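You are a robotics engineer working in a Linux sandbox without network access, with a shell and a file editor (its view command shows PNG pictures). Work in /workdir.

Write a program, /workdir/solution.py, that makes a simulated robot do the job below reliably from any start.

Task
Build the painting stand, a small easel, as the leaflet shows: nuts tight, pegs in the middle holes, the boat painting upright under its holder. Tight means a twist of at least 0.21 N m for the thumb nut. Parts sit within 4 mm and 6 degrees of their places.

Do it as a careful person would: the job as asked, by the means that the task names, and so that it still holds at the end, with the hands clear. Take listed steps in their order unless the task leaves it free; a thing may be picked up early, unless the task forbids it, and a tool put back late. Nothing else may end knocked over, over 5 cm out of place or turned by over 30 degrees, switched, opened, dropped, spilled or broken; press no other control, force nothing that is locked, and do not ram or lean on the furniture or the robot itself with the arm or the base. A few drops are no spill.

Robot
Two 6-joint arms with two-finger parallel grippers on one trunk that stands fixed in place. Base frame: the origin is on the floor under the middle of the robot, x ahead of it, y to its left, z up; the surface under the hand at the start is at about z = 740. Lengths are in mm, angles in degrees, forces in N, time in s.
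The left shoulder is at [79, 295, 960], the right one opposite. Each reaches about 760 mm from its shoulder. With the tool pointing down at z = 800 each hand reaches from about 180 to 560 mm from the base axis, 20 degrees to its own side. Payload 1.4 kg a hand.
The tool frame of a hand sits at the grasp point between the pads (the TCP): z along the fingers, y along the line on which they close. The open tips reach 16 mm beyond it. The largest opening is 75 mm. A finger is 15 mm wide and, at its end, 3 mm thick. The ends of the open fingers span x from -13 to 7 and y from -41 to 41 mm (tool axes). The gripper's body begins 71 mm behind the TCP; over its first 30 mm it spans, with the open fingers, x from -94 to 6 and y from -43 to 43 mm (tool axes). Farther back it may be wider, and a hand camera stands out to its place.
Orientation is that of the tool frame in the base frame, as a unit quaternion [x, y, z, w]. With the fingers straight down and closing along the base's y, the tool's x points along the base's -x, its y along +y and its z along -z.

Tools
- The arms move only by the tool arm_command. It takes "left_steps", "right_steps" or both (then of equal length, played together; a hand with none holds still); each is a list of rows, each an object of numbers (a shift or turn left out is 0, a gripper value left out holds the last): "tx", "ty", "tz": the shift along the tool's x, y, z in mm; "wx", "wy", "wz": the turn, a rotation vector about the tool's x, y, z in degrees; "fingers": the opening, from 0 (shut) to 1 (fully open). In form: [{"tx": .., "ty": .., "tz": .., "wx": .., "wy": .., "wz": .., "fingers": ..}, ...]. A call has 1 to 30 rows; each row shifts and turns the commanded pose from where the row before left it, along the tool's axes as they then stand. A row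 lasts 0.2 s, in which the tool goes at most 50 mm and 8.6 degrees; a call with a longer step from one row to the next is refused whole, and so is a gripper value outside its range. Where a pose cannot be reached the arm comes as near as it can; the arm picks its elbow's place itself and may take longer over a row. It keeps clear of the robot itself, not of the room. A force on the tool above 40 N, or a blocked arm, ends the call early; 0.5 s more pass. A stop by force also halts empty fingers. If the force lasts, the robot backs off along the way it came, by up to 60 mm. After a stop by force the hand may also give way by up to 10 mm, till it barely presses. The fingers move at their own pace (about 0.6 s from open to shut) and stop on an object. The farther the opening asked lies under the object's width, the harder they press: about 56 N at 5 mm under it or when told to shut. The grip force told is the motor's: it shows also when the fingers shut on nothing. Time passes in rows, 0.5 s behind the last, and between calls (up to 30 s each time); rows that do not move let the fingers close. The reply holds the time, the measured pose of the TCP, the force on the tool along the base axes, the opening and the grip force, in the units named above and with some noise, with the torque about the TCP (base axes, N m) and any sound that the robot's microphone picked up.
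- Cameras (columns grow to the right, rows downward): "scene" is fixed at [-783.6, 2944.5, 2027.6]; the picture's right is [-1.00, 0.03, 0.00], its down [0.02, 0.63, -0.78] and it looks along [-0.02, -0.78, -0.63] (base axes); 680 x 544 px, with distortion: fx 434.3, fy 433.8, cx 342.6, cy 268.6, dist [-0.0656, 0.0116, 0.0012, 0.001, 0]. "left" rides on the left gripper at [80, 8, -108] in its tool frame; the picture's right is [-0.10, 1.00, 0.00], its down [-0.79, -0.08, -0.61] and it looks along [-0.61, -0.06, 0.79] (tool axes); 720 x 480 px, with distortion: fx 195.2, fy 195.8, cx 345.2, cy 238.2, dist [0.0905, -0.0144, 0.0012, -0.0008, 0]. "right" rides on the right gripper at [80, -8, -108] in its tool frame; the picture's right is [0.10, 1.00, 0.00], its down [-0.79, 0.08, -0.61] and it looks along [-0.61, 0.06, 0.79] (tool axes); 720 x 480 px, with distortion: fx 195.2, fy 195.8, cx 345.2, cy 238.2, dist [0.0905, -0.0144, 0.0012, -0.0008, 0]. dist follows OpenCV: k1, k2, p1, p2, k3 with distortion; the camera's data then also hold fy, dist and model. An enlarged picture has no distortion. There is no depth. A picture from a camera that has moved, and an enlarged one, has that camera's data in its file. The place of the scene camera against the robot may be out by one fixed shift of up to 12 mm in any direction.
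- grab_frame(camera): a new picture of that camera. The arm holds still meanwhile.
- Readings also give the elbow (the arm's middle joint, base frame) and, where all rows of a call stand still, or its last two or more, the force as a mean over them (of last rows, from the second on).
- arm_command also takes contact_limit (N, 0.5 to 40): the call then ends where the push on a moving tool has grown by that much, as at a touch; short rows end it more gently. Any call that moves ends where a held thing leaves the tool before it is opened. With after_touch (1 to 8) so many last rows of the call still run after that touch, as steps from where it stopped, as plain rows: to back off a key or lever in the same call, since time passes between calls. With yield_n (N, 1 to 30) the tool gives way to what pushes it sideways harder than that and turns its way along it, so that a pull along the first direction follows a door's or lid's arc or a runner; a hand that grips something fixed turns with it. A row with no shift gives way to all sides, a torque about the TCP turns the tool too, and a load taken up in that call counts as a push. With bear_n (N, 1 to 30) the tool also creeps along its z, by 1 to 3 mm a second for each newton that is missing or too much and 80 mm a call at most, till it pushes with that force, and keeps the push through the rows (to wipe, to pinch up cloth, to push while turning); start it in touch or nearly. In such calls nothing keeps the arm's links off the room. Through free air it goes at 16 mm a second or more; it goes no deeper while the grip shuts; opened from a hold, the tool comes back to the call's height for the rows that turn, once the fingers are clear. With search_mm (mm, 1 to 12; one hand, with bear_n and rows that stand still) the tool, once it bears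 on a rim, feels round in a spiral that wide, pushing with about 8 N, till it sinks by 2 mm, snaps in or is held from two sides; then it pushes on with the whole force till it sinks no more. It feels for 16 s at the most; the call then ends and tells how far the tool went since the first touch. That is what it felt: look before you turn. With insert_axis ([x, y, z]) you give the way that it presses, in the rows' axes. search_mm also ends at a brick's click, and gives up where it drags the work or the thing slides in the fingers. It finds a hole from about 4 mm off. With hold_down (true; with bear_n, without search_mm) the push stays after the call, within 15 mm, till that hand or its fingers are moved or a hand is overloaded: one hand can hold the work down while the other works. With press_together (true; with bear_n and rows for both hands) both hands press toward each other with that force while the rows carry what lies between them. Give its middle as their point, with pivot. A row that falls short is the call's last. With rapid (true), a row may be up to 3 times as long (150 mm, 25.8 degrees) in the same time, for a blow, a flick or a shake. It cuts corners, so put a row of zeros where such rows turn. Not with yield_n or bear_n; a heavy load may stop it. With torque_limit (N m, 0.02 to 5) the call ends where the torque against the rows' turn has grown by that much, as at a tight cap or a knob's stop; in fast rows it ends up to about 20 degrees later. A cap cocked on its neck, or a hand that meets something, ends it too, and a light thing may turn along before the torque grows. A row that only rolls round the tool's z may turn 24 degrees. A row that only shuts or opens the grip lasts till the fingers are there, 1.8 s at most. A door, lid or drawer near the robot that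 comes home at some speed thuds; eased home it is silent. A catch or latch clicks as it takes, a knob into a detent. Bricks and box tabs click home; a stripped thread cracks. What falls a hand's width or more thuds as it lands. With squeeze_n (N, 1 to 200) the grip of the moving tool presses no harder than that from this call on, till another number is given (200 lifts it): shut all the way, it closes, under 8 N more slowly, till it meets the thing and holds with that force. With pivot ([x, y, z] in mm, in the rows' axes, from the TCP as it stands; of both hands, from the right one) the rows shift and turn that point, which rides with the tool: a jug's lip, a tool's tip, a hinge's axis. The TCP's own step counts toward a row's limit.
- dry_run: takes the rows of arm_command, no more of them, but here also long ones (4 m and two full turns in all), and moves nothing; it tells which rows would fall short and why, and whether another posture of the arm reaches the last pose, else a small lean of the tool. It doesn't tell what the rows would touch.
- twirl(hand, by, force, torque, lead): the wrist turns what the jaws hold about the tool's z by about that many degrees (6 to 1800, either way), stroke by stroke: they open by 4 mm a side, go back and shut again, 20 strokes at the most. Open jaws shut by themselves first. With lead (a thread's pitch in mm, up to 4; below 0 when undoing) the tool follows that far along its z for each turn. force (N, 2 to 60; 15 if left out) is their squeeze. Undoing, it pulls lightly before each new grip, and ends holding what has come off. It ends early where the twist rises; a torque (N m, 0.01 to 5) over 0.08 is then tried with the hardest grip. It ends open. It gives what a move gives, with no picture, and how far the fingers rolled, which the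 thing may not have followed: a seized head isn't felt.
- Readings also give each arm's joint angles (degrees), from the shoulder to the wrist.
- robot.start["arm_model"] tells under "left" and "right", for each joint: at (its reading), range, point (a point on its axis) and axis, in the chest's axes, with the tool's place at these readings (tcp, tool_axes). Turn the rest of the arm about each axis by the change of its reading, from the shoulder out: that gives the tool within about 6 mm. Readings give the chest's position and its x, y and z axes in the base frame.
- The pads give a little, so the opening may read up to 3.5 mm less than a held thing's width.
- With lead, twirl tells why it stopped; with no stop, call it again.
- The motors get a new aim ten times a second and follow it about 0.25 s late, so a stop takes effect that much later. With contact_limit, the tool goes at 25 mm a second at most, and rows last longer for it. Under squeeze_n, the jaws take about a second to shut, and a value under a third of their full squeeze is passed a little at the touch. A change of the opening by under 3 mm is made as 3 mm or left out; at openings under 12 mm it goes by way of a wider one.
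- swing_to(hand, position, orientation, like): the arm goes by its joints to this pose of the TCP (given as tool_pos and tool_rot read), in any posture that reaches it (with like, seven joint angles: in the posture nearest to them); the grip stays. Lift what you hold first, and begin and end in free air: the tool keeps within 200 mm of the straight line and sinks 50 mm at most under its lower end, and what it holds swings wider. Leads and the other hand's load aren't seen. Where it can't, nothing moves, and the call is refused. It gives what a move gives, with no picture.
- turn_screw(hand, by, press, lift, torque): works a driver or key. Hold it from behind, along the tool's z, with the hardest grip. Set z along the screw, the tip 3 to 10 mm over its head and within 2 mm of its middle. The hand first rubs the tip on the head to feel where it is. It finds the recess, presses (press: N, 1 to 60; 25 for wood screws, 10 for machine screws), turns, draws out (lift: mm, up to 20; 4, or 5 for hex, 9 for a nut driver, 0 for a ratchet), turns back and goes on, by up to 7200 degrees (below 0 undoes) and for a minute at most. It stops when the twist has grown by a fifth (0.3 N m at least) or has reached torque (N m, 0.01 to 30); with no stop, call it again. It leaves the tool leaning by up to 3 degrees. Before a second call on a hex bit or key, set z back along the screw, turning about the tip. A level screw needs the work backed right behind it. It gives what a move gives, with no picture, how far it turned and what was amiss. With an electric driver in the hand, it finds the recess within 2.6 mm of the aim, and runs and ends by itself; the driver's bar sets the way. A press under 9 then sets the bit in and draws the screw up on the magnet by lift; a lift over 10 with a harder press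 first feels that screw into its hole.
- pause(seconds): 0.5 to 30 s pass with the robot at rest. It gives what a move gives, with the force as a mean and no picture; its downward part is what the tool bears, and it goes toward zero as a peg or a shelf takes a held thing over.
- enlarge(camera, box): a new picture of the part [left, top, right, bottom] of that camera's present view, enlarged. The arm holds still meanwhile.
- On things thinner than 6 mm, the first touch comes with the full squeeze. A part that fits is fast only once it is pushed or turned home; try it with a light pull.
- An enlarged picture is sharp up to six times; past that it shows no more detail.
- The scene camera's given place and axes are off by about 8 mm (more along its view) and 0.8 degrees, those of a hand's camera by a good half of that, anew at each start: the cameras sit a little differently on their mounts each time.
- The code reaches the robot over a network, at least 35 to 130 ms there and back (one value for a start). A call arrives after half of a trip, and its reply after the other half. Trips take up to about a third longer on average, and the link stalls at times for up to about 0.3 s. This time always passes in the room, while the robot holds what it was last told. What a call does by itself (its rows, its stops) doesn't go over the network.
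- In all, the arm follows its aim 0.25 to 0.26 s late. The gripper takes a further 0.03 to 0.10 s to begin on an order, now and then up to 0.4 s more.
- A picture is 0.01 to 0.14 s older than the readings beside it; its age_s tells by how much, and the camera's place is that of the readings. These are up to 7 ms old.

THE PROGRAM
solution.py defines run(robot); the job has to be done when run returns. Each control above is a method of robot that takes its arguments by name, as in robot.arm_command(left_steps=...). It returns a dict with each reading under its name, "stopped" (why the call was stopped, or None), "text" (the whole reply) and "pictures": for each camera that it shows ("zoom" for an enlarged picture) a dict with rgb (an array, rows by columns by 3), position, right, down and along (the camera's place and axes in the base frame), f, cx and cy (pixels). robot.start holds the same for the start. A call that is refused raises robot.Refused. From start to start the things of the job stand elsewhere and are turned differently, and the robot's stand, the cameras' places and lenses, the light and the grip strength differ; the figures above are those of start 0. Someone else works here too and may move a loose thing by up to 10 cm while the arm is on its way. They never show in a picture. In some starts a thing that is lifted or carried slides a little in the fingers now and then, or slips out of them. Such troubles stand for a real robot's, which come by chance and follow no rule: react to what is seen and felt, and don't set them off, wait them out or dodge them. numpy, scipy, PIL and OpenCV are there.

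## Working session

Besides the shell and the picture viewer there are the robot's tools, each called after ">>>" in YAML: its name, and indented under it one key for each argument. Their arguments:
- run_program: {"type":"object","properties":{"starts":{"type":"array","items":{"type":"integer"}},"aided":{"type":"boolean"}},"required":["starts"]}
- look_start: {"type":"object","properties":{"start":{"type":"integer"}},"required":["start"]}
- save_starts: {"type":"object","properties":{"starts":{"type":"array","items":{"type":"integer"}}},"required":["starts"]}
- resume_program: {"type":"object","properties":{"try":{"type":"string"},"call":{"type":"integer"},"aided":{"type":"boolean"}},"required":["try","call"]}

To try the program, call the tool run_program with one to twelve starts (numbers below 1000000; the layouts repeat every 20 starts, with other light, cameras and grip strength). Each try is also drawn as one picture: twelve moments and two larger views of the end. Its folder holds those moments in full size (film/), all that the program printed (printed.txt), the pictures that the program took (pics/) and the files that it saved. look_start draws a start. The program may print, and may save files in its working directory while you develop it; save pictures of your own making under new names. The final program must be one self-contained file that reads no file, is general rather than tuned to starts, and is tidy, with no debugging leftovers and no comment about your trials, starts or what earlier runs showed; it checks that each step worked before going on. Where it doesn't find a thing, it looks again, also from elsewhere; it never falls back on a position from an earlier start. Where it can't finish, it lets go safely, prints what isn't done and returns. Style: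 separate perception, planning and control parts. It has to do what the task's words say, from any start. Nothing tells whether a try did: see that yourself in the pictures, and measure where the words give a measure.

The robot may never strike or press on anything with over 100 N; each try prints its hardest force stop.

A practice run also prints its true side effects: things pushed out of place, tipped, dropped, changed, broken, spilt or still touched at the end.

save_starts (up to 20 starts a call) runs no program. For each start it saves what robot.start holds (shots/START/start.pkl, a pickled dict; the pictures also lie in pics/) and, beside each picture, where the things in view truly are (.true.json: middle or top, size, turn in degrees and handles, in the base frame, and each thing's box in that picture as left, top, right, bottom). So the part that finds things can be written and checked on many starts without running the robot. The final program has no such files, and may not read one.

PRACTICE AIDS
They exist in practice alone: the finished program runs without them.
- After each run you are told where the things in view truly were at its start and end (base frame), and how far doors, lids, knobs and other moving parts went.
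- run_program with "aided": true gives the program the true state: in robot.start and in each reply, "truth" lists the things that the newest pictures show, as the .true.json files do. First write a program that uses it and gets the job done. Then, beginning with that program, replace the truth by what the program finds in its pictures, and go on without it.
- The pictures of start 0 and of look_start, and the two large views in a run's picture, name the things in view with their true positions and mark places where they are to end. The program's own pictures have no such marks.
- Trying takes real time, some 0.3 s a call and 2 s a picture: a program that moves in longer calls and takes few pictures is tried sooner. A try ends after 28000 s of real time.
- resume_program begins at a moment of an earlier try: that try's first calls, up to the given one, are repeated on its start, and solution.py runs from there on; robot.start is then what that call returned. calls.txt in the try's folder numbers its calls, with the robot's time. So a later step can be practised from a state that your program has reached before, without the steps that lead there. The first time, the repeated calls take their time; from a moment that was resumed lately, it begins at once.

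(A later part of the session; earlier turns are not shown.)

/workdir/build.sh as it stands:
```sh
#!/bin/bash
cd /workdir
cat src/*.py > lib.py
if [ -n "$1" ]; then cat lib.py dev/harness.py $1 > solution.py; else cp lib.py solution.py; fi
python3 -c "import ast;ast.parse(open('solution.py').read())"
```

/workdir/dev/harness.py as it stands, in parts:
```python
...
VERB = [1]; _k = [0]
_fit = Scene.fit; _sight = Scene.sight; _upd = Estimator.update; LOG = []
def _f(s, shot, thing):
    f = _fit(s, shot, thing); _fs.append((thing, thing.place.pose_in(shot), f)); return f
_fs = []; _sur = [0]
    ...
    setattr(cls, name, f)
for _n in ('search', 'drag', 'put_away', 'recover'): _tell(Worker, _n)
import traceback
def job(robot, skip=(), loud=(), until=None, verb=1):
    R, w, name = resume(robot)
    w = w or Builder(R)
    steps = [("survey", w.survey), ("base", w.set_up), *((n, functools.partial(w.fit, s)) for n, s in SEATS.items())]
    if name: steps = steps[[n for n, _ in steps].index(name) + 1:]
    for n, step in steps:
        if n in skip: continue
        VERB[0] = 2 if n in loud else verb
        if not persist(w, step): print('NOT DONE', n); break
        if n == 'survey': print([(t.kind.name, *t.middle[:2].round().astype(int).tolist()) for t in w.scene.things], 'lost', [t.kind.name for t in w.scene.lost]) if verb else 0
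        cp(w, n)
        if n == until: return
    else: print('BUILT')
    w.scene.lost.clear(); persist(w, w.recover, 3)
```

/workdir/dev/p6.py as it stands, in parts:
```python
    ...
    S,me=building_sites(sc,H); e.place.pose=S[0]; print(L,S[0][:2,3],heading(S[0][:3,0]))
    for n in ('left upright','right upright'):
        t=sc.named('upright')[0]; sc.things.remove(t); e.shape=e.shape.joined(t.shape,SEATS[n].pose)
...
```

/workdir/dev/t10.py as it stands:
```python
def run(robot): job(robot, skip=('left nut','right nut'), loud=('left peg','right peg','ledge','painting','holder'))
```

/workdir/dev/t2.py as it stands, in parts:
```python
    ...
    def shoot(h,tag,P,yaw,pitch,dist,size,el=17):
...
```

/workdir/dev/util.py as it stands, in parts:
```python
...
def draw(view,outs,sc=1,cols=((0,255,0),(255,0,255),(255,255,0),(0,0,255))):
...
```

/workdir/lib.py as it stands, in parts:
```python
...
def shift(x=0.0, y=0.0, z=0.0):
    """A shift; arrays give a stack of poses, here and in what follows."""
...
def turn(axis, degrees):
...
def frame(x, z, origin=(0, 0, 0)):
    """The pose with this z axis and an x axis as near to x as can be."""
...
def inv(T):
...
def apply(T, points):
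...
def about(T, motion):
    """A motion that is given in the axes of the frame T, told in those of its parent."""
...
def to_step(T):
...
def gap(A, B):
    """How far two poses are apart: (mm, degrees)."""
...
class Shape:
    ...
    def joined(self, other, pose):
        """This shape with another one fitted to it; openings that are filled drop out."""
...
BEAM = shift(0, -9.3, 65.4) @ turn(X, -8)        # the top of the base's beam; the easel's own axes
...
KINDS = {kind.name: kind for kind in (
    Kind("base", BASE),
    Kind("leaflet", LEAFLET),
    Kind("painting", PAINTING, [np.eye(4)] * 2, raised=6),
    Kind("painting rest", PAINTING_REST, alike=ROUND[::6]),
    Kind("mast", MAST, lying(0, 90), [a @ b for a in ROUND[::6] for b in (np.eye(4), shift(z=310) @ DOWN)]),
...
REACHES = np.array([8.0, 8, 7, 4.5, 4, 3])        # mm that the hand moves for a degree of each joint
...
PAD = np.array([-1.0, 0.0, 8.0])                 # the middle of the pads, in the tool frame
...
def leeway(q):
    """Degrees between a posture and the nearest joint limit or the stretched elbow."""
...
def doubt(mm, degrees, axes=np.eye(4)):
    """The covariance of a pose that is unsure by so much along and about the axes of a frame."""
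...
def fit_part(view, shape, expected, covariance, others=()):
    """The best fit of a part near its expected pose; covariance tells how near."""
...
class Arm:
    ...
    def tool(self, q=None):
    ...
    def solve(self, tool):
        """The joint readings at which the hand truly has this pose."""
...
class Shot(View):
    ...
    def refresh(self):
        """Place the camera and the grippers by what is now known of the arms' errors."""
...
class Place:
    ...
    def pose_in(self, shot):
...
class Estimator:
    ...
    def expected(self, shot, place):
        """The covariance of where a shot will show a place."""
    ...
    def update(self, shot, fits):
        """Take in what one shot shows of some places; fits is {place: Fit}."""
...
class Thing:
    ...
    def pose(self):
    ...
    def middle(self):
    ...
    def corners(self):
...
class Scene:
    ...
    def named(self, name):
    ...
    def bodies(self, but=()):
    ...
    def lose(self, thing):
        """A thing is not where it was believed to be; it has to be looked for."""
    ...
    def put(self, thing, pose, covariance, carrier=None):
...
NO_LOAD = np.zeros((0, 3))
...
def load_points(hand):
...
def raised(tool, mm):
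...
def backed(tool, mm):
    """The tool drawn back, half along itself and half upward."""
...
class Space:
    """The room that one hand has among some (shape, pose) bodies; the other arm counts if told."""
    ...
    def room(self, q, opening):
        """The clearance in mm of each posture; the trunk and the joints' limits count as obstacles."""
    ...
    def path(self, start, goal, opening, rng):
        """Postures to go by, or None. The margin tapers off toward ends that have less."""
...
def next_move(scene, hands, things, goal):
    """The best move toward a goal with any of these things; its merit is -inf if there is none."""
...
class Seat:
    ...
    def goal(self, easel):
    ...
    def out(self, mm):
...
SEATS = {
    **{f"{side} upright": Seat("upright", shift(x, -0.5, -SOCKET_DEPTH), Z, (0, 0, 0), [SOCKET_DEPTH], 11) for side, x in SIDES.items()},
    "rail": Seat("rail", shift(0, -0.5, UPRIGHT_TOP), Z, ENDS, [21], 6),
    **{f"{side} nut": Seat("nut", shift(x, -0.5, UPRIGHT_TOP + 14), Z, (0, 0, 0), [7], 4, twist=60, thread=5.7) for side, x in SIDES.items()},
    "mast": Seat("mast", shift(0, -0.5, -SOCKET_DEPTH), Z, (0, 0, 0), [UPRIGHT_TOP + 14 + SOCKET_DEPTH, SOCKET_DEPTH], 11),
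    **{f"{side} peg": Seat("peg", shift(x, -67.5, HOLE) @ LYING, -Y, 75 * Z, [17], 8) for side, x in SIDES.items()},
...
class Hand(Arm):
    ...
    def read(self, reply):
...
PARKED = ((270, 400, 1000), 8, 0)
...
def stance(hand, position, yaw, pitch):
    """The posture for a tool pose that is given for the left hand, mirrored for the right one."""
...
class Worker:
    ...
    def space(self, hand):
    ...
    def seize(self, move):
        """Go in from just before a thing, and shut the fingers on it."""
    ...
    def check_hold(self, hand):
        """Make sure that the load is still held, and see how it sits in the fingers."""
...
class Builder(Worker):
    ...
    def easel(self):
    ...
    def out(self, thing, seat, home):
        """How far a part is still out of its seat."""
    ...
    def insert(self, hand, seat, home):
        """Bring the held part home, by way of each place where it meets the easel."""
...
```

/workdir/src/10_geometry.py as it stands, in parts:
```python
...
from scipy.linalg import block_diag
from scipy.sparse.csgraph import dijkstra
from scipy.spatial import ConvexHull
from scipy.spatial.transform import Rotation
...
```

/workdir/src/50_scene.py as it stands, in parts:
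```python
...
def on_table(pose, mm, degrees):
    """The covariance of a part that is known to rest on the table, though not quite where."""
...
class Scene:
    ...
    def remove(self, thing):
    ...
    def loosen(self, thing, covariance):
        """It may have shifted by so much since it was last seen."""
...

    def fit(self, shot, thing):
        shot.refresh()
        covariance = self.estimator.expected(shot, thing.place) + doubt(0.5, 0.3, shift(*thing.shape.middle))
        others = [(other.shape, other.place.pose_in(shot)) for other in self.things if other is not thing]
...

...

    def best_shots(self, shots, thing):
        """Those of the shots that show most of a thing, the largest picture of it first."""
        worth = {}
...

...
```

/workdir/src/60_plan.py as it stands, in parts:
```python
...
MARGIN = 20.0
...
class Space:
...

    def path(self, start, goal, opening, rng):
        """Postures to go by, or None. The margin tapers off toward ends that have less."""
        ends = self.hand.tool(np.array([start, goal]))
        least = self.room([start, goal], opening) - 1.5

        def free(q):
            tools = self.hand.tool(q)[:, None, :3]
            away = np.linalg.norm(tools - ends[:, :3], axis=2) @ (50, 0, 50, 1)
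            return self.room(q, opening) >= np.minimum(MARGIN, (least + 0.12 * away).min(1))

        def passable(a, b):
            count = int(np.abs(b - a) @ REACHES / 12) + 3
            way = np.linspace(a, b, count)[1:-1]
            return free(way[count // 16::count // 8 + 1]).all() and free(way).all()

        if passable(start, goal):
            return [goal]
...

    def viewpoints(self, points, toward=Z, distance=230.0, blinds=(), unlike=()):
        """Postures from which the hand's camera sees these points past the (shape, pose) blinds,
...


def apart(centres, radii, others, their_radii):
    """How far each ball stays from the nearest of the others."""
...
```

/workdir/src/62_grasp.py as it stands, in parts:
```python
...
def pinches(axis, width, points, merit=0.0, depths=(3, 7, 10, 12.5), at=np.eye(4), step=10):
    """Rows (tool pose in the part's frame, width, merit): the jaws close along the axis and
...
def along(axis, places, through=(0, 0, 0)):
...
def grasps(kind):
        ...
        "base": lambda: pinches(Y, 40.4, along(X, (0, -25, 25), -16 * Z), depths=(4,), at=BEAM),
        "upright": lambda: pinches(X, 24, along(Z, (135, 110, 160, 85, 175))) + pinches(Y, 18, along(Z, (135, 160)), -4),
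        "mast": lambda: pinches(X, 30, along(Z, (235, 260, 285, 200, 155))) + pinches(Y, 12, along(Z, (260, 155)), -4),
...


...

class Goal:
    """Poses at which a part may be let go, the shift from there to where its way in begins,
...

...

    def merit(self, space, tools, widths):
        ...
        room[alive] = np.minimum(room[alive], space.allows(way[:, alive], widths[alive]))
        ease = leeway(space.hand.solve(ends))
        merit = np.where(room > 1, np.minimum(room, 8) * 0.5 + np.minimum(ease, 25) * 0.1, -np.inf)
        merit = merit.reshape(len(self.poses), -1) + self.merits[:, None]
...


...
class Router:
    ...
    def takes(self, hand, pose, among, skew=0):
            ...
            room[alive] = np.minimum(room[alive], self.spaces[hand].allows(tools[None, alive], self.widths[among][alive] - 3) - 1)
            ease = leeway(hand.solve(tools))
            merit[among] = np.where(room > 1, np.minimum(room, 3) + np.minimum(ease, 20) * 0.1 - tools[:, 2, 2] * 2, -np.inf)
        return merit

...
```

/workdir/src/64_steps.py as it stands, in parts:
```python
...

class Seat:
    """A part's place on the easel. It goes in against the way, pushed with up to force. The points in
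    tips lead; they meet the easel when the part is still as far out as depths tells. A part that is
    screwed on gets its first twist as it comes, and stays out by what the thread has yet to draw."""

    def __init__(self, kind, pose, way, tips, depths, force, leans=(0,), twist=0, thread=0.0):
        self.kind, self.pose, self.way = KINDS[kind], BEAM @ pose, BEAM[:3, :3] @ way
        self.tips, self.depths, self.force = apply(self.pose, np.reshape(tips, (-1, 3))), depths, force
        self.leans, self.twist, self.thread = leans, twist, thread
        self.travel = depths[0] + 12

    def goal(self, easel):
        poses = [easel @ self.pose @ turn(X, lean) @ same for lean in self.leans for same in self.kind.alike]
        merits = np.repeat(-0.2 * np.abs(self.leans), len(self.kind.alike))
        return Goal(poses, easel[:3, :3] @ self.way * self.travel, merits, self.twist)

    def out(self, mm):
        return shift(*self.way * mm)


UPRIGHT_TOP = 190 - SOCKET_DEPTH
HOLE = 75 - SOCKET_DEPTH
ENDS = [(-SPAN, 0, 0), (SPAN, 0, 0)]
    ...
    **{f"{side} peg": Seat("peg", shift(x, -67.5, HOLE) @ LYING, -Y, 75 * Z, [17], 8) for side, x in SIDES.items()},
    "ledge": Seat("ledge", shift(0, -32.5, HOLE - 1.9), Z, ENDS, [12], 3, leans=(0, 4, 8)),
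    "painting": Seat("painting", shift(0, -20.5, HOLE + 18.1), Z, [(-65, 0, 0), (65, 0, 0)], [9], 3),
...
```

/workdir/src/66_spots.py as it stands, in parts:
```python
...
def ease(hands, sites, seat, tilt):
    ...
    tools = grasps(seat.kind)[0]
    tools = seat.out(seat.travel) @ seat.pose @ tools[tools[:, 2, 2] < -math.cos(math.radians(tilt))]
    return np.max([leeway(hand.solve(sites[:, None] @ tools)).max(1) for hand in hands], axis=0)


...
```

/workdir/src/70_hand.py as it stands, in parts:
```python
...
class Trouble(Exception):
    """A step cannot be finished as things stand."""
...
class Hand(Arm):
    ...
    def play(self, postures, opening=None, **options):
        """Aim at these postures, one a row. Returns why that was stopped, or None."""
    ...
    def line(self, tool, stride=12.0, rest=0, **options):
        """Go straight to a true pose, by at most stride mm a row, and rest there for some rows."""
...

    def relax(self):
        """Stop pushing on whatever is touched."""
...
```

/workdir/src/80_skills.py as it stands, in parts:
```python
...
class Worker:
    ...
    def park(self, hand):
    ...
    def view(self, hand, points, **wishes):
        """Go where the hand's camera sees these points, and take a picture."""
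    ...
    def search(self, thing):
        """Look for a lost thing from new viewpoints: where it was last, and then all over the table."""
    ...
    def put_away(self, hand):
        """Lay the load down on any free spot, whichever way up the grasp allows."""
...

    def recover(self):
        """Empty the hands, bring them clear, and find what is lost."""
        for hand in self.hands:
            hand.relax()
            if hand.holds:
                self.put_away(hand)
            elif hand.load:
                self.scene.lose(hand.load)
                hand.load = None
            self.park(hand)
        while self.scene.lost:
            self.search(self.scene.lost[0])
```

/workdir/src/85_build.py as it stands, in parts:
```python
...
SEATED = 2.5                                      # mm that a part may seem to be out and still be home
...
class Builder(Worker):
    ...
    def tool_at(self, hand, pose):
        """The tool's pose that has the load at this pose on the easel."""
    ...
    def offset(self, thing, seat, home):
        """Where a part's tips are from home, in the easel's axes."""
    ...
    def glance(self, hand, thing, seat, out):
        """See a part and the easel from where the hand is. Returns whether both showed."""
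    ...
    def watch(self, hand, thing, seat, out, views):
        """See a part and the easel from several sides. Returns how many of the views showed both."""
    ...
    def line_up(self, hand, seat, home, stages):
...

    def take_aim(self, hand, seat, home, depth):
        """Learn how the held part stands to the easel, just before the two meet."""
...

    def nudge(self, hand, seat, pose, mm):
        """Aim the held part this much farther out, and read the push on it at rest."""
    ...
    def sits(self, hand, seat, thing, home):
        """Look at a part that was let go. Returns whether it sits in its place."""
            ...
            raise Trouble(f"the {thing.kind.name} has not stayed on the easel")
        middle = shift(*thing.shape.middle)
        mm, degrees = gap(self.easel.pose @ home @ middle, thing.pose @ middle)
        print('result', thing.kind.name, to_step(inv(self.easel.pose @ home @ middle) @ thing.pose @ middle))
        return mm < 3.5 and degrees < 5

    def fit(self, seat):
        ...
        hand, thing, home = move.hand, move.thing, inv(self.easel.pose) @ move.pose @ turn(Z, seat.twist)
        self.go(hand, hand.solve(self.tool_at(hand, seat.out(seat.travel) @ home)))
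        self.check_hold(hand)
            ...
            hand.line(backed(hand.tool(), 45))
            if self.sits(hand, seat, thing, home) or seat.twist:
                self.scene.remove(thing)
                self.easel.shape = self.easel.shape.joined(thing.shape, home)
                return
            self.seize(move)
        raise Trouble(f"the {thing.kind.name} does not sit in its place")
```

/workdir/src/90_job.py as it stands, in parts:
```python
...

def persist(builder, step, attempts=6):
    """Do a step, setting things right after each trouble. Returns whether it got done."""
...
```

View /workdir/v/a.png

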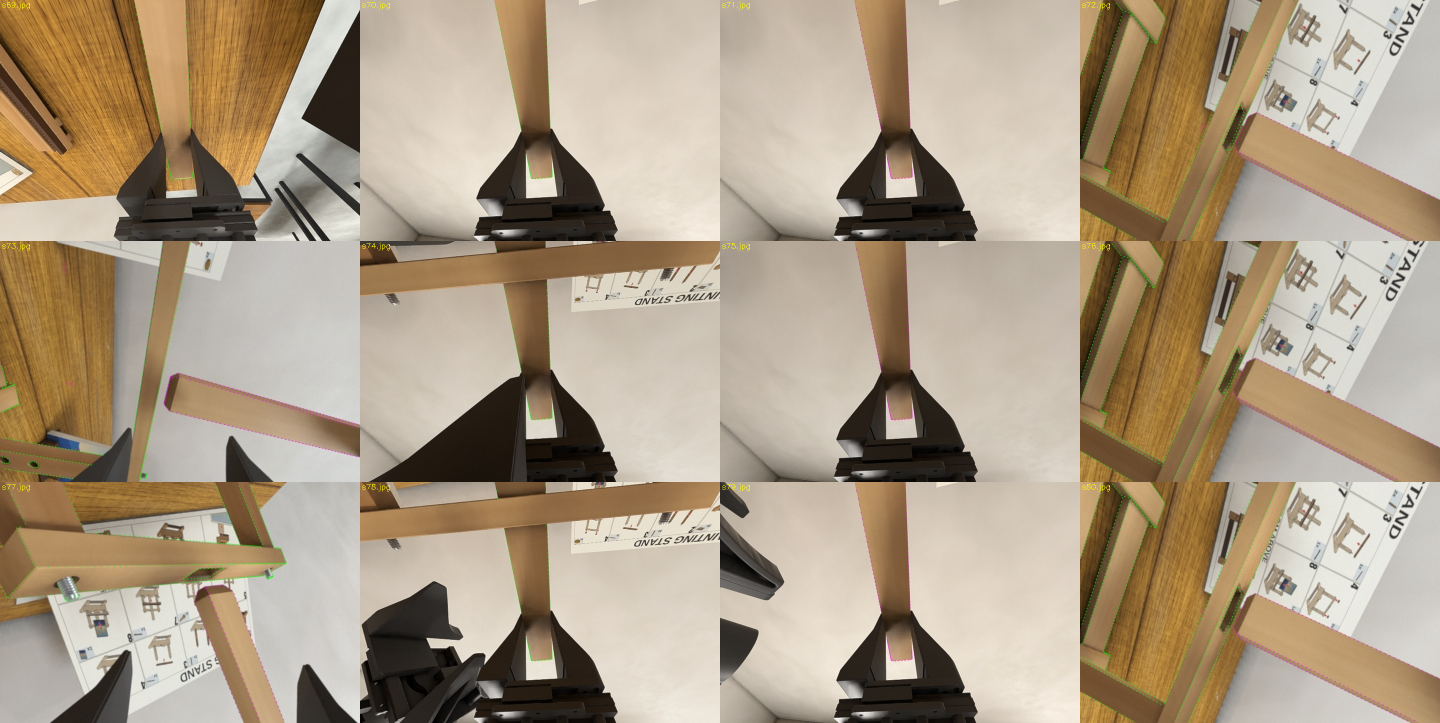

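```bash
cd /workdir && cat > dev/off.py <<'E'
import sys; sys.path.insert(0,'/workdir')
exec(open('/workdir/lib.py').read()+open('/workdir/dev/harness.py').read())
def ld(f):
    import pickle
    class U(pickle.Unpickler):
        def persistent_load(s,p): return None if p[0]=='r' else {'g':globals(),'k':KINDS,'s':SEATS}[p[0]][p[1]]
        def find_class(s,m,n): return globals()[n] if m in('solution','__main__','program') else super().find_class(m,n)
    return U(open(glob.glob('/workdir/runs/'+f)[0],'rb')).load()
E
cat > dev/o1.py <<'E'
exec(open('/workdir/dev/off.py').read())
for f,nm in (('030*/cp_595*','rail'),('030*/cp_1210*','right peg'),('030*/cp_1324*','ledge'),('030*/cp_482*','right upright')):
    w,n,name=ld(f); seat=SEATS[nm]; m=next_move(w.scene,w.hands,w.scene.named(seat.kind.name),seat.goal(w.easel.pose)); h=m.hand
    h.other.q=stance(h.other,*PARKED)
    q=h.solve(backed(m.thing.pose@m.pick,45)); sp=w.space(h); t=time.time()
    print(nm,h.name,h.q.round(),q.round(),sp.room([h.q,q],min(h.width,m.opening)),[sp.path(h.q,q,min(h.width,m.opening),w.rng) is not None for _ in range(3)],round(time.time()-t,1))
    h.q=h.solve(raised(m.thing.pose@m.pick,45)); h.width=m.width; w.scene.put(m.thing,inv(m.tool),doubt(1,1),h); h.load=m.thing
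    q=h.solve(shift(*seat.goal(w.easel.pose).entry)@m.pose@m.tool); sp=w.space(h); t=time.time()
    print('   ',h.q.round(),q.round(),sp.room([h.q,q],h.width),[sp.path(h.q,q,h.width,w.rng) is not None for _ in range(3)],round(time.time()-t,1), Space(h,[],load_points(h),False).room([h.q,q],h.width),Space(h,w.scene.bodies(but=(h.load,)),NO_LOAD,False).room([h.q,q],h.width))
E
./build.sh dev/t10.py; cd dev; OMP_NUM_THREADS=1 python3 o1.py
```

```text
rail left [ 72.   7. 123.  -3. 149.  38.] [-36.  44.  96.  56.  68.  49.] [16.3 33.9] [False, False, False] 8.8
    [-34.  43.  99.  54.  67.  51.] [13. 19. 85. 77. 60. 97.] [39.6 12. ] [True, True, True] 0.9 [44.9 48. ] [48.9 26.7]
right peg right [ 65.  31.  77.  39.  94. -31.] [ 16.  14. 131.  39.  89.  12.] [43.9 34.4] [False, True, True] 6.4
    [ 16.  14. 131.  39.  89.  12.] [ 25.  16. 149. -23.  39.  57.] [36.1 12. ] [True, True, True] 1.4 [53.5 86.1] [42.1 17.4]
ledge left [ 62.   8. 101.  43.  83. -54.] [  0.  29. 105.  43.  91. -93.] [40.7 38.5] [False, True, False] 8.6
    [  0.  29. 105.  43.  91. -93.] [ 51.  21.  95.  60.  90. -47.] [44.9  2.3] [False, False, False] 17.9 [ 44.9 127.3] [54.2  4.4]
right upright left [ 39. -30. 142.  10. 117.  18.] [  8.  10. 136.  30.  81. -80.] [17.3 21.6] [True, True, True] 1.3
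    [  9.  10. 135.  30.  81. -79.] [ 72.  17. 134. -68. 155.  -2.] [19.3 14.5] [True, False, False] 11.7 [44.9 78.8] [19.3 41.1]
```

```bash
cd /workdir && cat > dev/ed.py <<'E'
import os; os.chdir('/workdir')
def sub(p,a,b,n=1):
    s=open(p).read(); assert a in s,(p,a); open(p,'w').write(s.replace(a,b,n))
def cut(p,a,b,new):
    s=open(p).read(); i=s.index(a); j=s.index(b,i) if b else len(s); open(p,'w').write(s[:i]+new+s[j:])
E
python3 - <<'E'
exec(open('dev/ed.py').read())
p='src/60_plan.py'
cut(p,'    def path(','    def viewpoints','''    def path(self, start, goal, opening, rng):
        """Postures to go by, or None. The margin tapers off toward ends that have less."""
        ends = self.hand.tool(np.array([start, goal]))
        least = self.room([start, goal], opening) - 1.5

        def free(q, margin):
            away = np.linalg.norm(self.hand.tool(q)[:, None, :3] - ends[:, :3], axis=2) @ (50, 0, 50, 1)
            return self.room(q, opening) >= np.minimum(margin, (least + 0.006 * margin * away).min(1))

        for margin in (MARGIN, MARGIN / 2):
            route = connect(start, goal, functools.partial(free, margin=margin), rng)
            if route is not None:
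                return route
        return None

''')
sub(p,'''def apart(centres''','''def passable(a, b, free):
    count = int(np.abs(b - a) @ REACHES / 12) + 3
    way = np.linspace(a, b, count)[1:-1]
    return free(way[count // 16::count // 8 + 1]).all() and free(way).all()


def connect(start, goal, free, rng, rounds=120):
    """Grow branches of free postures from both ends till two of them meet; then cut the corners."""
    trees, fresh = ([[start]], [[goal]]), [[start]]
    for k in range(rounds):
        here, there = trees[k % 2], trees[1 - k % 2]
        tips = np.array([branch[-1] for branch in there])
        lengths = np.abs(np.array([branch[-1] for branch in fresh or here])[:, None] - tips) @ REACHES
        for i in np.argsort(lengths.min(1))[:3]:
            route = (fresh or here)[i] + there[lengths[i].argmin()][::-1]
            if passable((fresh or here)[i][-1], tips[lengths[i].argmin()], free):
                return shortened(route[::-1] if k % 2 else route, free)
        aims = start + rng.uniform(-0.1, 1.1, (24, 1)) * (goal - start)
        aims += (rng.normal(size=(24, 6)) * (22, 22, 22, 25, 20, 25) - (0, 14, 0, 0, 0, 0)) * rng.uniform(0.3, 2, (24, 1))
        stems = np.linalg.norm((aims[:, None] - tips) * REACHES, axis=2).argmin(1)
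        ways = aims - tips[stems]
        ways *= 12 / (np.abs(ways) @ REACHES)[:, None]
        shoots = tips[stems, None] + ways[:, None] * np.arange(1, 17)[:, None]
        grown = np.cumprod(free(shoots.reshape(-1, 6)).reshape(len(aims), -1), axis=1).sum(1)
        fresh = [there[stem] + [shoot[n * 3 // 4]] for stem, shoot, n in zip(stems, shoots, grown) if n > 1]
        there.extend(fresh)
    return None


def shortened(route, free):
    """The postures of a route after its first, without those that can be left out."""
    if len(route) == 1:
        return []
    k = next((k for k in range(len(route) - 1, 1, -1) if passable(route[0], route[k], free)), 1)
    return [route[k], *shortened(route[k:], free)]


def apart(centres''')
sub('src/10_geometry.py','from scipy.sparse.csgraph import dijkstra\n','')
sub('dev/o1.py','[sp.path(h.q,q,min(h.width,m.opening),w.rng) is not None for','[len(sp.path(h.q,q,min(h.width,m.opening),w.rng) or []) for')
sub('dev/o1.py','[sp.path(h.q,q,h.width,w.rng) is not None for','[len(sp.path(h.q,q,h.width,w.rng) or []) for')
E
./build.sh dev/t10.py; cd dev; OMP_NUM_THREADS=1 python3 o1.py | cut -c1-130
```

```text
rail left [ 72.   7. 123.  -3. 149.  38.] [-36.  44.  96.  56.  68.  49.] [16.3 33.9] [5, 4, 5] 2.5
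    [-34.  43.  99.  54.  67.  51.] [13. 19. 85. 77. 60. 97.] [39.6 12. ] [3, 3, 4] 0.9 [44.9 48. ] [48.9 26.7]
right peg right [ 65.  31.  77.  39.  94. -31.] [ 16.  14. 131.  39.  89.  12.] [43.9 34.4] [3, 4, 3] 1.3
    [ 16.  14. 131.  39.  89.  12.] [ 25.  16. 149. -23.  39.  57.] [36.1 12. ] [2, 2, 2] 0.6 [53.5 86.1] [42.1 17.4]
ledge left [ 62.   8. 101.  43.  83. -54.] [  0.  29. 105.  43.  91. -93.] [40.7 38.5] [4, 3, 4] 1.8
    [  0.  29. 105.  43.  91. -93.] [ 51.  21.  95.  60.  90. -47.] [44.9  2.3] [6, 5, 5] 10.0 [ 44.9 127.3] [54.2  4.4]
right upright left [ 39. -30. 142.  10. 117.  18.] [  8.  10. 136.  30.  81. -80.] [17.3 21.6] [4, 3, 4] 0.8
    [  9.  10. 135.  30.  81. -79.] [ 72.  17. 134. -68. 155.  -2.] [19.3 14.5] [4, 5, 4] 3.0 [44.9 78.8] [19.3 41.1]
```

```bash
cd /workdir && python3 - <<'E'
exec(open('dev/ed.py').read())
p='src/50_scene.py'
cut(p,'    def fit(self, shot, thing):','    def best_shots','''    def fit(self, shot, thing, wider=0):
        shot.refresh()
        covariance = self.estimator.expected(shot, thing.place) + doubt(0.5, 0.3, shift(*thing.shape.middle)) + wider
        others = [(other.shape, other.place.pose_in(shot)) for other in self.things if other is not thing]
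        return fit_part(shot, thing.shape, thing.place.pose_in(shot), covariance, shot.grippers + others)

    def sight(self, shot, *things, least=0.4):
        """Correct the places of things by a picture; one that does not show where due is sought
        a little farther off. Returns whether the picture shows them all."""
        fits = {}
        for thing in things:
            fit = self.fit(shot, thing)
            enough = least - 0.1 * min(fit.count / 400, 1)
            if fit.count >= 40 and fit.found < enough:
                wider = doubt(7, 3, shift(*thing.shape.middle))
                refit = self.fit(shot, thing, wider)
                if refit.count >= 40 and refit.found > max(enough + 0.05, fit.found + 0.15):
                    self.loosen(thing, wider)
                    fit = refit
            if fit.count >= 12 and fit.found >= enough:
                fits[thing.place] = fit
        if fits:
            self.estimator.update(shot, fits)
        return len(fits) == len(things)

''')
sub('dev/harness.py','''def _f(s, shot, thing):
    f = _fit(s, shot, thing);''','''def _f(s, shot, thing, *a):
    f = _fit(s, shot, thing, *a);''')
p='src/62_grasp.py'
sub(p,'''pinches(X, 24, along(Z, (135, 110, 160, 85, 175))) + pinches(Y, 18, along(Z, (135, 160)), -4),''',
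'''[row for z in (110, 90, 130, 150, 172) for axis, width, merit in ((X, 24, 0), (Y, 18, -4))
                            for row in pinches(axis, width, [z * Z], merit - abs(z - 105) / 25)],''')
sub(p,'np.minimum(ease, 25) * 0.1','comfort(ends, space.hand)')
sub(p,'''        ease = leeway(space.hand.solve(ends))
''','')
sub(p,'np.minimum(ease, 20) * 0.1','comfort(tools, hand)')
sub(p,'''            ease = leeway(hand.solve(tools))
''','')
sub(p,'''class Goal:''','''def comfort(tools, hand):
    """A merit for how far the joints stay from their limits."""
    return 1.5 * np.log(np.clip(leeway(hand.solve(tools)), 1, 22) / 5)


class Goal:''')
p='src/64_steps.py'
cut(p,'class Seat:','UPRIGHT_TOP =','''class Seat:
    """A part's place on the easel. It goes in against the way, pushed with up to force. The points in
    tips lead; they meet the easel when the part is still as far out as depths tells. A loose part is only
    laid on, coming from the front. A part that is screwed on gets its first twist as it comes, and stays
    out by what the thread has yet to draw."""

    def __init__(self, kind, pose, way, tips, depths, force, loose=False, leans=(0,), twist=0, thread=0.0):
        self.kind, self.pose, self.way = KINDS[kind], BEAM @ pose, BEAM[:3, :3] @ way
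        self.tips, self.depths, self.force = apply(self.pose, np.reshape(tips, (-1, 3))), depths, force
        self.loose, self.leans, self.twist, self.thread = loose, leans, twist, thread
        self.entry = self.way * (depths[0] + 12) - 12 * loose * BEAM[:3, 1]

    def goal(self, easel):
        poses = [easel @ self.pose @ turn(X, lean) @ same for lean in self.leans for same in self.kind.alike]
        merits = np.repeat(-0.1 * np.abs(self.leans), len(self.kind.alike))
        return Goal(poses, easel[:3, :3] @ self.entry, merits, self.twist)

    def out(self, mm):
        return shift(*self.way * mm)


''')
sub(p,'[12], 3, leans=(0, 4, 8))','[12], 3, loose=True, leans=(0, 4, 8))')
sub(p,'[9], 3)','[9], 3, loose=True)')
sub('src/66_spots.py','seat.out(seat.travel)','shift(*seat.entry)')
sub('src/70_hand.py','''    def relax(self):''','''    def wiggle(self, way, radius):
        """Keep pushing, and go twice round a circle across a way, with a little twist about it."""
        tool, phase = self.tool(), np.linspace(0, 4 * np.pi, 21)[1:]
        size = radius * np.minimum(1, 2 * np.sin(phase / 4))
        circle = shift(size * np.cos(phase), size * np.sin(phase)) @ turn(Z, 0.4 * size * np.sin(1.5 * phase))
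        self.play(self.solve(about(frame(np.roll(way, 1), way, apply(tool, PAD)), circle) @ tool) + self.aim - self.q)

    def relax(self):''')
p='src/85_build.py'
cut(p,'    def take_aim(','    def nudge(','''    def take_aim(self, hand, seat, home, out):
        """Learn how the held part stands to the easel while it is about this far out."""
        seen = 0
        if seat.twist:
            for angle in (-seat.twist, 0):
                self.line_up(hand, seat, home @ turn(Z, angle), (out + 4,))
                seen += self.glance(hand, hand.load, seat, out)
        else:
            self.glance(hand, hand.load, seat, out)
        if not (seen or self.watch(hand.other, hand.load, seat, out, 2)):
            raise Trouble(f"the {seat.kind.name} and its place cannot be seen together")

    def loosens(self, hand, seat, home):
        """Wiggle a part that is stuck, wider and wider. Returns whether it went on."""
        out = self.out(hand.load, seat, home)
        for radius in () if seat.loose or seat.twist or out < SEATED else (3, 5, 7):
            hand.wiggle(self.way(seat), radius)
            print('    wiggle',radius,self.offset(hand.load,seat,home)@BEAM[:3,:3],round(hand.force@self.way(seat),1)) if VERB[0] else 0
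            if self.out(hand.load, seat, home) < out - 2.5:
                return True
        return False

    def slide_in(self, hand, seat, home, until):
        """Push the part in by short steps, setting it straight anew at each one, till it is only
        this far out or goes no farther under the seat's force."""
        step, idle, free = 3.5, 0, [hand.force @ self.way(seat)]
        for _ in range(70):
            out = self.out(hand.load, seat, home)
            if out < until + 0.7:
                break
            ahead = [out - depth for depth in (*seat.depths, 0) if depth < out + 5]
            step = min(step, max(min(ahead, default=0) - 2, 3.5), max(out - until, 2))
            hand.line(self.tool_at(hand, seat.out(out - step) @ home), rest=2 * (idle > 0))
            push = hand.force @ self.way(seat)
            print('   ',self.offset(hand.load,seat,home)@BEAM[:3,:3],round(push,1),round(np.median(free),1)) if VERB[0]>1 else 0
            if out - self.out(hand.load, seat, home) > 0.45 * step:
                step, idle, free = min(1.6 * step, 14), 0, free + [push]
                continue
            step, idle = 3.5, idle + 1
            if idle > 1 and push > min(np.median(free), 8) + seat.force or idle > (3 if out < 0 else 7):
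                if not self.loosens(hand, seat, home):
                    break
                idle = 0

    def push(self, hand, seat, home, until):
        """Slide the part in, and look how far it truly is still out."""
        thing = hand.load
        self.slide_in(hand, seat, home, until)
        hand.relax()
        self.check_hold(hand)
        out = max(self.out(thing, seat, home), seat.depths[-1] / 3)
        self.scene.loosen(self.easel, on_table(self.easel.pose, 2, 1))
        if not self.glance(hand, thing, seat, out):
            self.watch(hand.other, thing, seat, out, 1)
        return self.out(thing, seat, home)

    def insert(self, hand, seat, home):
        """Bring the held part home, by way of each place where it meets the easel.
        It is drawn back and aimed anew only as long as it has not gone in there."""
        out = np.inf
        for depth, until in zip(seat.depths, [depth + 10 for depth in seat.depths[1:]] + [seat.thread - 5]):
            for attempt in range(6):
                aim = home
                if out > depth - 5 or seat.loose or seat.twist:
                    if attempt:
                        self.line_up(hand, seat, home, np.linspace(out, depth + 10, 5)[1:])
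                    self.take_aim(hand, seat, home, depth + 5)
                    aside = self.rng.normal(0, 0.3 * attempt, 3)
                    aim = shift(*aside - seat.way * (aside @ seat.way)) @ home
                    self.line_up(hand, seat, aim, (depth + 9, depth + 6, depth + 3))
                else:
                    self.watch(hand.other, hand.load, seat, min(out, depth), 2)
                out = self.push(hand, seat, aim, until)
                print('  pushed',round(out,1))
                if out < max(until, seat.thread) + SEATED + 4 * (until > 10):
                    break
            else:
                self.line_up(hand, seat, home, np.linspace(out, seat.depths[0] + 12, 12)[1:])
                raise Trouble(f"the {seat.kind.name} will not go in")

''')
sub(p,'''        middle = shift(*thing.shape.middle)
        mm, degrees = gap(self.easel.pose @ home @ middle, thing.pose @ middle)
        print('result', thing.kind.name, to_step(inv(self.easel.pose @ home @ middle) @ thing.pose @ middle))
        return mm < 3.5 and degrees < 5
''','''        print('result', thing.kind.name, self.offset(thing,seat,home)@BEAM[:3,:3], to_step(inv(self.easel.pose @ home) @ thing.pose)[3:])
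        return np.linalg.norm(self.offset(thing, seat, home)) < 3.5 and gap(self.easel.pose @ home, thing.pose)[1] < 5
''')
sub(p,'seat.out(seat.travel) @ home)))','shift(*seat.entry) @ home)))')
sub(p,'''            if self.sits(hand, seat, thing, home) or seat.twist:
                self.scene.remove(thing)
                self.easel.shape = self.easel.shape.joined(thing.shape, home)
                return
            self.seize(move)
''','''            rest = seat.pose if seat.loose else home
            if self.sits(hand, seat, thing, rest) or seat.twist:
                self.scene.remove(thing)
                self.easel.shape = self.easel.shape.joined(thing.shape, rest)
                return
            self.seize(move)
            self.line_up(hand, seat, home, np.linspace(0, seat.depths[0] + 10, 5)[1:]) if seat.loose else None
''')
E
sed -n '/def fit(self, seat)/,$p' src/85_build.py
```

```text
    def fit(self, seat):
        """Bring a part to its seat and see that it sits there; from then on it is one with the easel."""
        move = self.fetch(self.scene.named(seat.kind.name), seat.goal(self.easel.pose))
        hand, thing, home = move.hand, move.thing, inv(self.easel.pose) @ move.pose @ turn(Z, seat.twist)
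        self.go(hand, hand.solve(self.tool_at(hand, shift(*seat.entry) @ home)))
        self.check_hold(hand)
        for _ in range(3):
            self.insert(hand, seat, home)
            move.pick = move.tool = inv(thing.place.pose)
            if seat.twist:
                self.screw_down(hand, seat, home)
            else:
                self.release(hand)
            hand.line(backed(hand.tool(), 45))
            rest = seat.pose if seat.loose else home
            if self.sits(hand, seat, thing, rest) or seat.twist:
                self.scene.remove(thing)
                self.easel.shape = self.easel.shape.joined(thing.shape, rest)
                return
            self.seize(move)
            self.line_up(hand, seat, home, np.linspace(0, seat.depths[0] + 10, 5)[1:]) if seat.loose else None
        raise Trouble(f"the {thing.kind.name} does not sit in its place")
```

```bash
cd /workdir && python3 - <<'E'
exec(open('dev/ed.py').read())
p='src/85_build.py'
sub(p,'''            self.line_up(hand, seat, home, np.linspace(0, seat.depths[0] + 10, 5)[1:]) if seat.loose else None
''','')
sub(p,'        out = np.inf\n','        out = self.out(hand.load, seat, home)\n')
sub(p,'''                    if attempt:
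''','''                    if out < depth + 6:
''')
s=open(p).read()+'''
    def recover(self):
        """Empty the hands, make sure of where the easel stands, and find what is lost."""
        self.stand_back()
        for easel in self.scene.named("base"):
            hand = self.hands[int(easel.middle[1] < 0)]
            shot = self.view(hand, easel.corners[::4], toward=easel.pose[:3, :3] @ (0, -0.6, 1), distance=360)
            if shot and not self.scene.sight(shot, easel):
                self.scene.lose(easel)
        while self.scene.lost:
            self.search(self.scene.lost[0])
'''
open(p,'w').write(s)
p='src/80_skills.py'
cut(p,'    def recover(',None,'''    def stand_back(self):
        """Empty the hands and bring them clear."""
        for hand in self.hands:
            hand.relax()
            if hand.holds:
                self.put_away(hand)
            elif hand.load:
                self.scene.lose(hand.load)
                hand.load = None
            self.park(hand)
''')
p='src/90_job.py'
cut(p,'def persist(',None,'''def persist(builder, step, remedy, attempts):
    """Do a step, with a remedy after each trouble. Returns whether it got done."""
    for attempt in range(attempts):
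        try:
            if attempt or builder.scene.lost:
                remedy()
            step()
            return True
        except (Trouble, builder.robot.Refused) as trouble:
            print("Trouble:", trouble)
    return False


def run(robot):
    builder = Builder(robot)
    steps = [("finding the parts", builder.survey), ("base", builder.set_up),
             *((name, functools.partial(builder.fit, seat)) for name, seat in SEATS.items())]
    while steps and persist(builder, steps[0][1], builder.recover, 7):
        steps.pop(0)
    if not persist(builder, builder.stand_back, lambda: None, 3):
        print("The hands could not be brought clear.")
    print("Not done: " + ", ".join(name for name, _ in steps) if steps else "The stand is built.")
''')
p='dev/harness.py'
sub(p,"'put_away', 'recover')","'put_away')")
sub(p,"persist(w, step):","persist(w, step, w.recover, 5):")
sub(p,"w.scene.lost.clear(); persist(w, w.recover, 3)","persist(w, w.stand_back, lambda: None, 3)")
E
cat > dev/t10.py <<'E'
def run(robot): job(robot, skip=('left nut','right nut'), loud=list(SEATS))
E
./build.sh dev/t10.py
```

```text
(no output)
```

>>> run_program:
  starts: [4]

```text
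start 4: the program ran to its end; ended at 1698 s after 755 calls; force stops 0; side effects: none; picture: runs/031_start4/film.png
truly, at the start (base frame, mm): easel base middle [406.0, 44.0, 775.0], turned 98.0 degrees; easel upright middle [278.0, 350.0, 749.0], turned 1.0 degrees; ledge peg middle [298.0, -162.0, 758.0], turned -87.0 degrees; easel upright middle [323.0, 343.0, 749.0], turned 2.0 degrees; ledge peg middle [301.0, -223.0, 758.0], turned -87.0 degrees; easel mast middle [204.0, 387.0, 746.0], turned 3.0 degrees; cross rail middle [375.0, 340.0, 747.0], turned -92.0 degrees; canvas ledge middle [460.0, 343.0, 755.0], turned -93.0 degrees; canvas holder middle [256.0, -371.0, 751.0], turned 89.0 degrees; boat painting middle [498.0, -240.0, 836.0], turned -101.0 degrees; thumb nut middle [218.0, 152.0, 747.0], turned -11.0 degrees; thumb nut middle [401.0, -287.0, 747.0], turned -65.0 degrees; peg rest middle [295.0, -192.0, 749.0], turned -87.0 degrees; slotted rest middle [498.0, -240.0, 755.0], turned -101.0 degrees; leaflet middle [690.0, 331.0, 873.0], turned -81.0 degrees
truly, at the end (base frame, mm): easel base middle [355.0, 54.0, 775.0], turned -93.0 degrees; easel upright middle [360.0, 154.0, 871.0], turned 87.0 degrees; ledge peg middle [325.0, 157.0, 844.0], turned -88.0 degrees; easel upright middle [350.0, -45.0, 871.0], turned 87.0 degrees; ledge peg middle [315.0, -43.0, 844.0], turned -104.0 degrees; easel mast middle [363.0, 54.0, 920.0], turned -93.0 degrees; cross rail middle [369.0, 53.0, 962.0], turned -93.0 degrees; canvas ledge middle [321.0, 57.0, 856.0], turned -93.0 degrees; canvas holder middle [256.0, -371.0, 751.0], turned 89.0 degrees; boat painting middle [498.0, -240.0, 836.0], turned -101.0 degrees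; thumb nut middle [218.0, 152.0, 747.0], turned -11.0 degrees; thumb nut middle [401.0, -287.0, 747.0], turned -65.0 degrees; peg rest middle [295.0, -194.0, 749.0], turned -85.0 degrees; slotted rest middle [498.0, -240.0, 755.0], turned -101.0 degrees
2 
  s98 l base 0.45/566 [-0.   1.4  0.7 -0.7 -0.  -0.3] peg* 0.64/77 [ 2.1 -2.2 -2.4 -0.2  0.6 -0.3] x7 
  s99 l base 0.49/373 [-2.8 -1.3 -2.2  0.5 -0.6  0.5] peg* 0.54/64 [-0.1  0.6  1.2 -0.2  0.6  0. ] x34 
    [  0.5 -15.8  -0. ] 5.4 1.9
    [ -0.3 -15.4  -0.6] 1.4 3.6
    [ -0.9 -15.2  -0.6] 5.2 3.6
    [ -1.  -14.2  -0.5] 0.7 3.6
    [ -1.2 -13.9  -0.2] 2.3 3.6
    [ -1.  -13.8  -0.3] 2.7 3.6
    [ 0.3 -7.4  1.2] 2.9 3.6
    [1.  1.8 2.1] 9.5 2.9
    [-0.7  1.8  1. ] 5.7 4.1
    [-1.4  2.   0.5] 8.3 4.1
    [-1.   2.5  0.4] 2.2 4.1
    [-0.9  2.7  0.2] 3.2 4.1
  s100 r peg* 0.53/86 [0.3 1.9 2.6 1.7 0.8 0. ] x4 
  s101 r base 0.46/328 [ 3.3  0.6 -1.1  0.2  0.3 -0.1] peg* 0.51/64 [0.  0.7 0.5 0.  0.3 0.1] x3 
  pushed -2.9
  s102 r base 0.38/585 [-1.3 -2.   0.   0.1  0.   0.3] peg 0.46/85 [-1.8  2.5 -0.3  2.1 -1.7 -0.8] x4 
result peg [-1.   0.8  2.2] [ 2.1 -1.5 -0. ]
CP right peg call=512 t=827
[512] take ledge left m=6.6 last=True at [442. 340. 777.] z=[  0.   0. -10.] w=5.0 skew=0
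  s103 l ledge 0.58/278 [-1.9 -2.1 -0.3 -0.1  0.1  0.4] x1 
  s104 l ledge* 0.53/161 [-0.1  0.3 -0.7 -0.5  0.5  0. ] x1 
  width 4.4
  s105 l ledge* 0.47/140 [ 0.1 -0.1 -6.4 -0.5 -0.3  0.1] x6 
  [525] stopped: stopped in row 3 (left hand): the held thing left the tool; the commanded pose is now the measured one
  s106 l base 0.62/564 [-1.   1.8  1.2 -0.1 -0.6  0.1] ledge* 0.20/155 [ 0.1  1.2 -1.8 -0.4 -0.7 -0.4] ledge* 0.27/161 [-0.   1.6 -3.3 -3.1 -0.8 -0.2] x2 NO
  s107 r base 0.40/704 [ 2.5 -2.1  0.4  0.6 -0.  -0.6] ledge* 0.10/318 [-1.4 -0.7 -1.7 -0.  -0.3  0.2] ledge* 0.64/400 [  0.5   2.5 -24.2  -2.5  -0.3  -0.3] x16 
  s108 r base 0.33/756 [ 1.8  2.4 -0.3 -0.4 -0.2 -0.2] ledge* 0.48/390 [-1.6  1.6 -1.6 -2.   0.  -0. ] x37 
    [-0.2  0.3 12.6] 3.8 1.0
    [0.  0.3 8.7] 1.3 2.4
    [ 0.  -0.5  5.1] -2.3 1.3
    [0.7 0.9 3.1] 0.9 1.1
    [-1.5 -1.4 -3.1] 2.0 1.0
    [ 0.2  0.4 -6. ] 1.4 1.1
Trouble: the ledge has slipped out of the fingers
  s109 l base 0.49/600 [-0.5  1.1  0.  -0.1  0.2  0.2] x2 
[557] search ledge[316.  53. 852.]
Trouble: the ledge is not to be found
  s110 l base 0.49/608 [ 0.1  0.4 -0.  -0.1  0.1  0.3] x2 
[607] search ledge[316.  53. 852.]
Trouble: the ledge is not to be found
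  s111 l base 0.48/608 [ 0.9  1.   0.  -0.   0.   0.4] x8 
[657] search ledge[316.  53. 852.]
Trouble: the ledge is not to be found
  s112 l base 0.48/604 [0.8 1.  0.3 0.  0.  0.5] x8 
[707] search ledge[316.  53. 852.]
Trouble: the ledge is not to be found
NOT DONE ledge
```

```bash
cd /workdir/runs/031_start4; awk '/CP base/,/CP left peg/' printed.txt | grep -v "^  s[0-9]" | awk '/^    \[/{gsub(/[\[\]]/,""); printf "%s(%s) ", ($3>$2||-$3>-$2? $2"/"$3:$2"/"$3),$4; next}{print ""; printf "%s", substr($0,1,100)}' | sed 's/-\?[0-2]\.[0-9]*\///g'
```

```text
CP base call=51 t=84
[51] take upright left m=10.0 last=True at [280. 338. 761.] z=[-0.  3. -9.] w=24.0 skew=0
  colours 0.66
  width 23.341.7(0.8) 41.1(2.5) 41.3(4.1) 41.(4.9) 3./40.9(6.5) 40.6(5.3) 40.3(3.7) 40.1(6.8) 3.2/39.8(6.1) 
    wiggle 3 [ 2.8  4.7 40. ] 1.8
    wiggle 5 [ 4.1  5.3 40.5] 1.7
    wiggle 7 [ 5.   6.4 40.6] 4.2
  pushed 40.338.6(-1.7) 37.6(0.8) 37.4(3.2) 37.(4.9) 36.8(3.9) 3.6/36.6(4.1) 3.6/36.5(4.2) 3.2/36.2(4.7) 36.(4.1) 
    wiggle 3 [ 2.4  3.8 36. ] 1.4
    wiggle 5 [-0.1 -2.5 29.2] -1.128.4(6.2) 28.2(7.9) 27.9(3.6) 3.3/27.8(5.4) 27.5(9.3) 27.2(6.3) 26.9(5.8) 26.8(6.9) 
    wiggle 3 [ 1.3  3.2 26.5] 7.3
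    wiggle 5 [ 0.8  2.3 25.6] 8.2
    wiggle 7 [-1.   1.3 23.8] 9.823.5(10.6) 23.1(12.0) 
    wiggle 3 [-0.4  2.6 22.8] 8.3
    wiggle 5 [-0.5  1.9 22. ] 8.5
    wiggle 7 [-0.3  0.8 20.1] 8.719.9(11.0) 19.7(13.3) 
    wiggle 3 [ 0.7  2.8 18.8] 9.0
    wiggle 5 [ 1.1  2.6 18. ] 10.5
    wiggle 7 [ 0.4  2.1 16.4] 6.816.1(5.8) 15.7(11.8) 
    wiggle 3 [ 1.1  2.  15. ] 11.2
    wiggle 5 [ 1.2  1.6 13.6] 8.9
    wiggle 7 [ -4.1 -17.5  -7.1] 6.7
  pushed -0.3
result upright [0.1 0.5 1. ] [-0.6  0.2 -0. ]
CP left upright call=154 t=272
[154] take upright left m=10.3 last=False at [325. 334. 761.] z=[  0.   0. -10.] w=24.0 skew=0
  colours 0.72
  width 23.2
  colours 0.67
[176] take upright left m=10.2 last=True at [535. 231. 760.] z=[-0. -5. -9.] w=24.0 skew=0
  width 23.240.7(0.6) 39.2(1.3) 37.2(2.7) 37.1(4.5) 31.3(-0.1) 26.2(0.9) 19.3(4.0) 14.6(3.3) 2.8(0.4) 0.3(1.7) 0.(3.0) -0.2(6.2) -0.6(5.6) -0.7(5.8) 
  pushed 0.5
result upright [-0.1  0.2  0.9] [-0.4  0.1  0.1]
CP right upright call=218 t=371
[218] take rail left m=10.3 last=True at [379. 386. 760.] z=[-0. -5. -9.] w=24.0 skew=0
  width 23.218.9(0.7) 15.4(0.9) 10.3(1.0) 1.9(1.2) 0.9(1.2) 0.8(3.4) 0.9(6.1) 0.8(5.1) 0.3(3.0) -0.1(4.9) -0.3(6.7) 
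  pushed 3.52.5(5.6) 1.3(4.1) 1.5(6.1) 1.(8.1) 0.6(4.2) 0.3(4.8) 0.4(8.6) 
  pushed 2.1
result rail [0.3 0.3 0.9] [-0.4  0.4 -0.2]
CP rail call=271 t=447
[271] take mast left m=9.4 last=True at [203. 463. 759.] z=[  0.   0. -10.] w=30.0 skew=0
  colours 0.58
  [280] stopped: stopped in row 7 (left hand): the held thing left the tool; the commanded pose is n
Trouble: the mast has slipped out of the fingers
[285] search mast[204. 382. 788.]
[289] take mast left m=8.8 last=True at [197. 517. 758.] z=[  0.  -2. -10.] w=30.0 skew=0
  width 29.2
  [299] stopped: stopped in row 16 (left hand): the held thing left the tool; the commanded pose is 
Trouble: the left hand met something on its way
[304] search mast[354. 383. 852.]
[308] take mast left m=9.3 last=True at [367. 470. 758.] z=[  0.   0. -10.] w=30.0 skew=0
  [318] stopped: stopped in row 7 (left hand): the held thing left the tool; the commanded pose is n
Trouble: the mast has slipped out of the fingers
[323] search mast[321. 404. 787.]
[327] take mast left m=9.3 last=True at [368. 471. 758.] z=[  0.   0. -10.] w=30.0 skew=0
  width 29.2205.4(3.2) 202.5(1.4) 197.7(2.1) 191.2(5.6) 182.2(4.5) 168.(4.4) 154.2(1.1) 141.7(4.5) 127.6(2.2) 114.5(1.4) 101.4(1.3) 88.1(2.0) 74.3(-0.2) 60.9(1.4) 47.3(-5.9) 
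  pushed 47.839.9(0.6) 37.4(1.8) 35.(3.0) 33.4(1.7) 31.9(2.8) 26.(0.3) 18.2(1.9) 9.9(1.8) 1.9(3.5) -0.8(2.3) -1.(3.3) -1.2(5.1) -1.4(4.0) -1.7(4.9) 
  pushed 0.0
result mast [ 0.1 -1.   0.3] [ 0.7 -0.  -0. ]
CP mast call=405 t=652
[405] take peg left m=10.6 last=True at [ 262. -166.  770.] z=[  0.   0. -10.] w=20.0 skew=0
  width 18.5-16.6/0.2(4.8) -10.(6.4) -1-0.3(3.5) -4.2/-0.(1.8) -0.3(2.6) -0.3(4.2) -0.4(3.2) -1.(3.8) -0.9(3.1) 
  pushed -1.6
result peg [-3.6  1.2 -0.6] [ 1.7  1.3 -0.4]0.(2.8) -0.2(4.1) -0.3(6.7) -0.2(1.8) 
  pushed -1.7
result peg [-1.1  1.1  1. ] [ 0.7  2.2 -0.3]
CP left peg call=473 t=770
```

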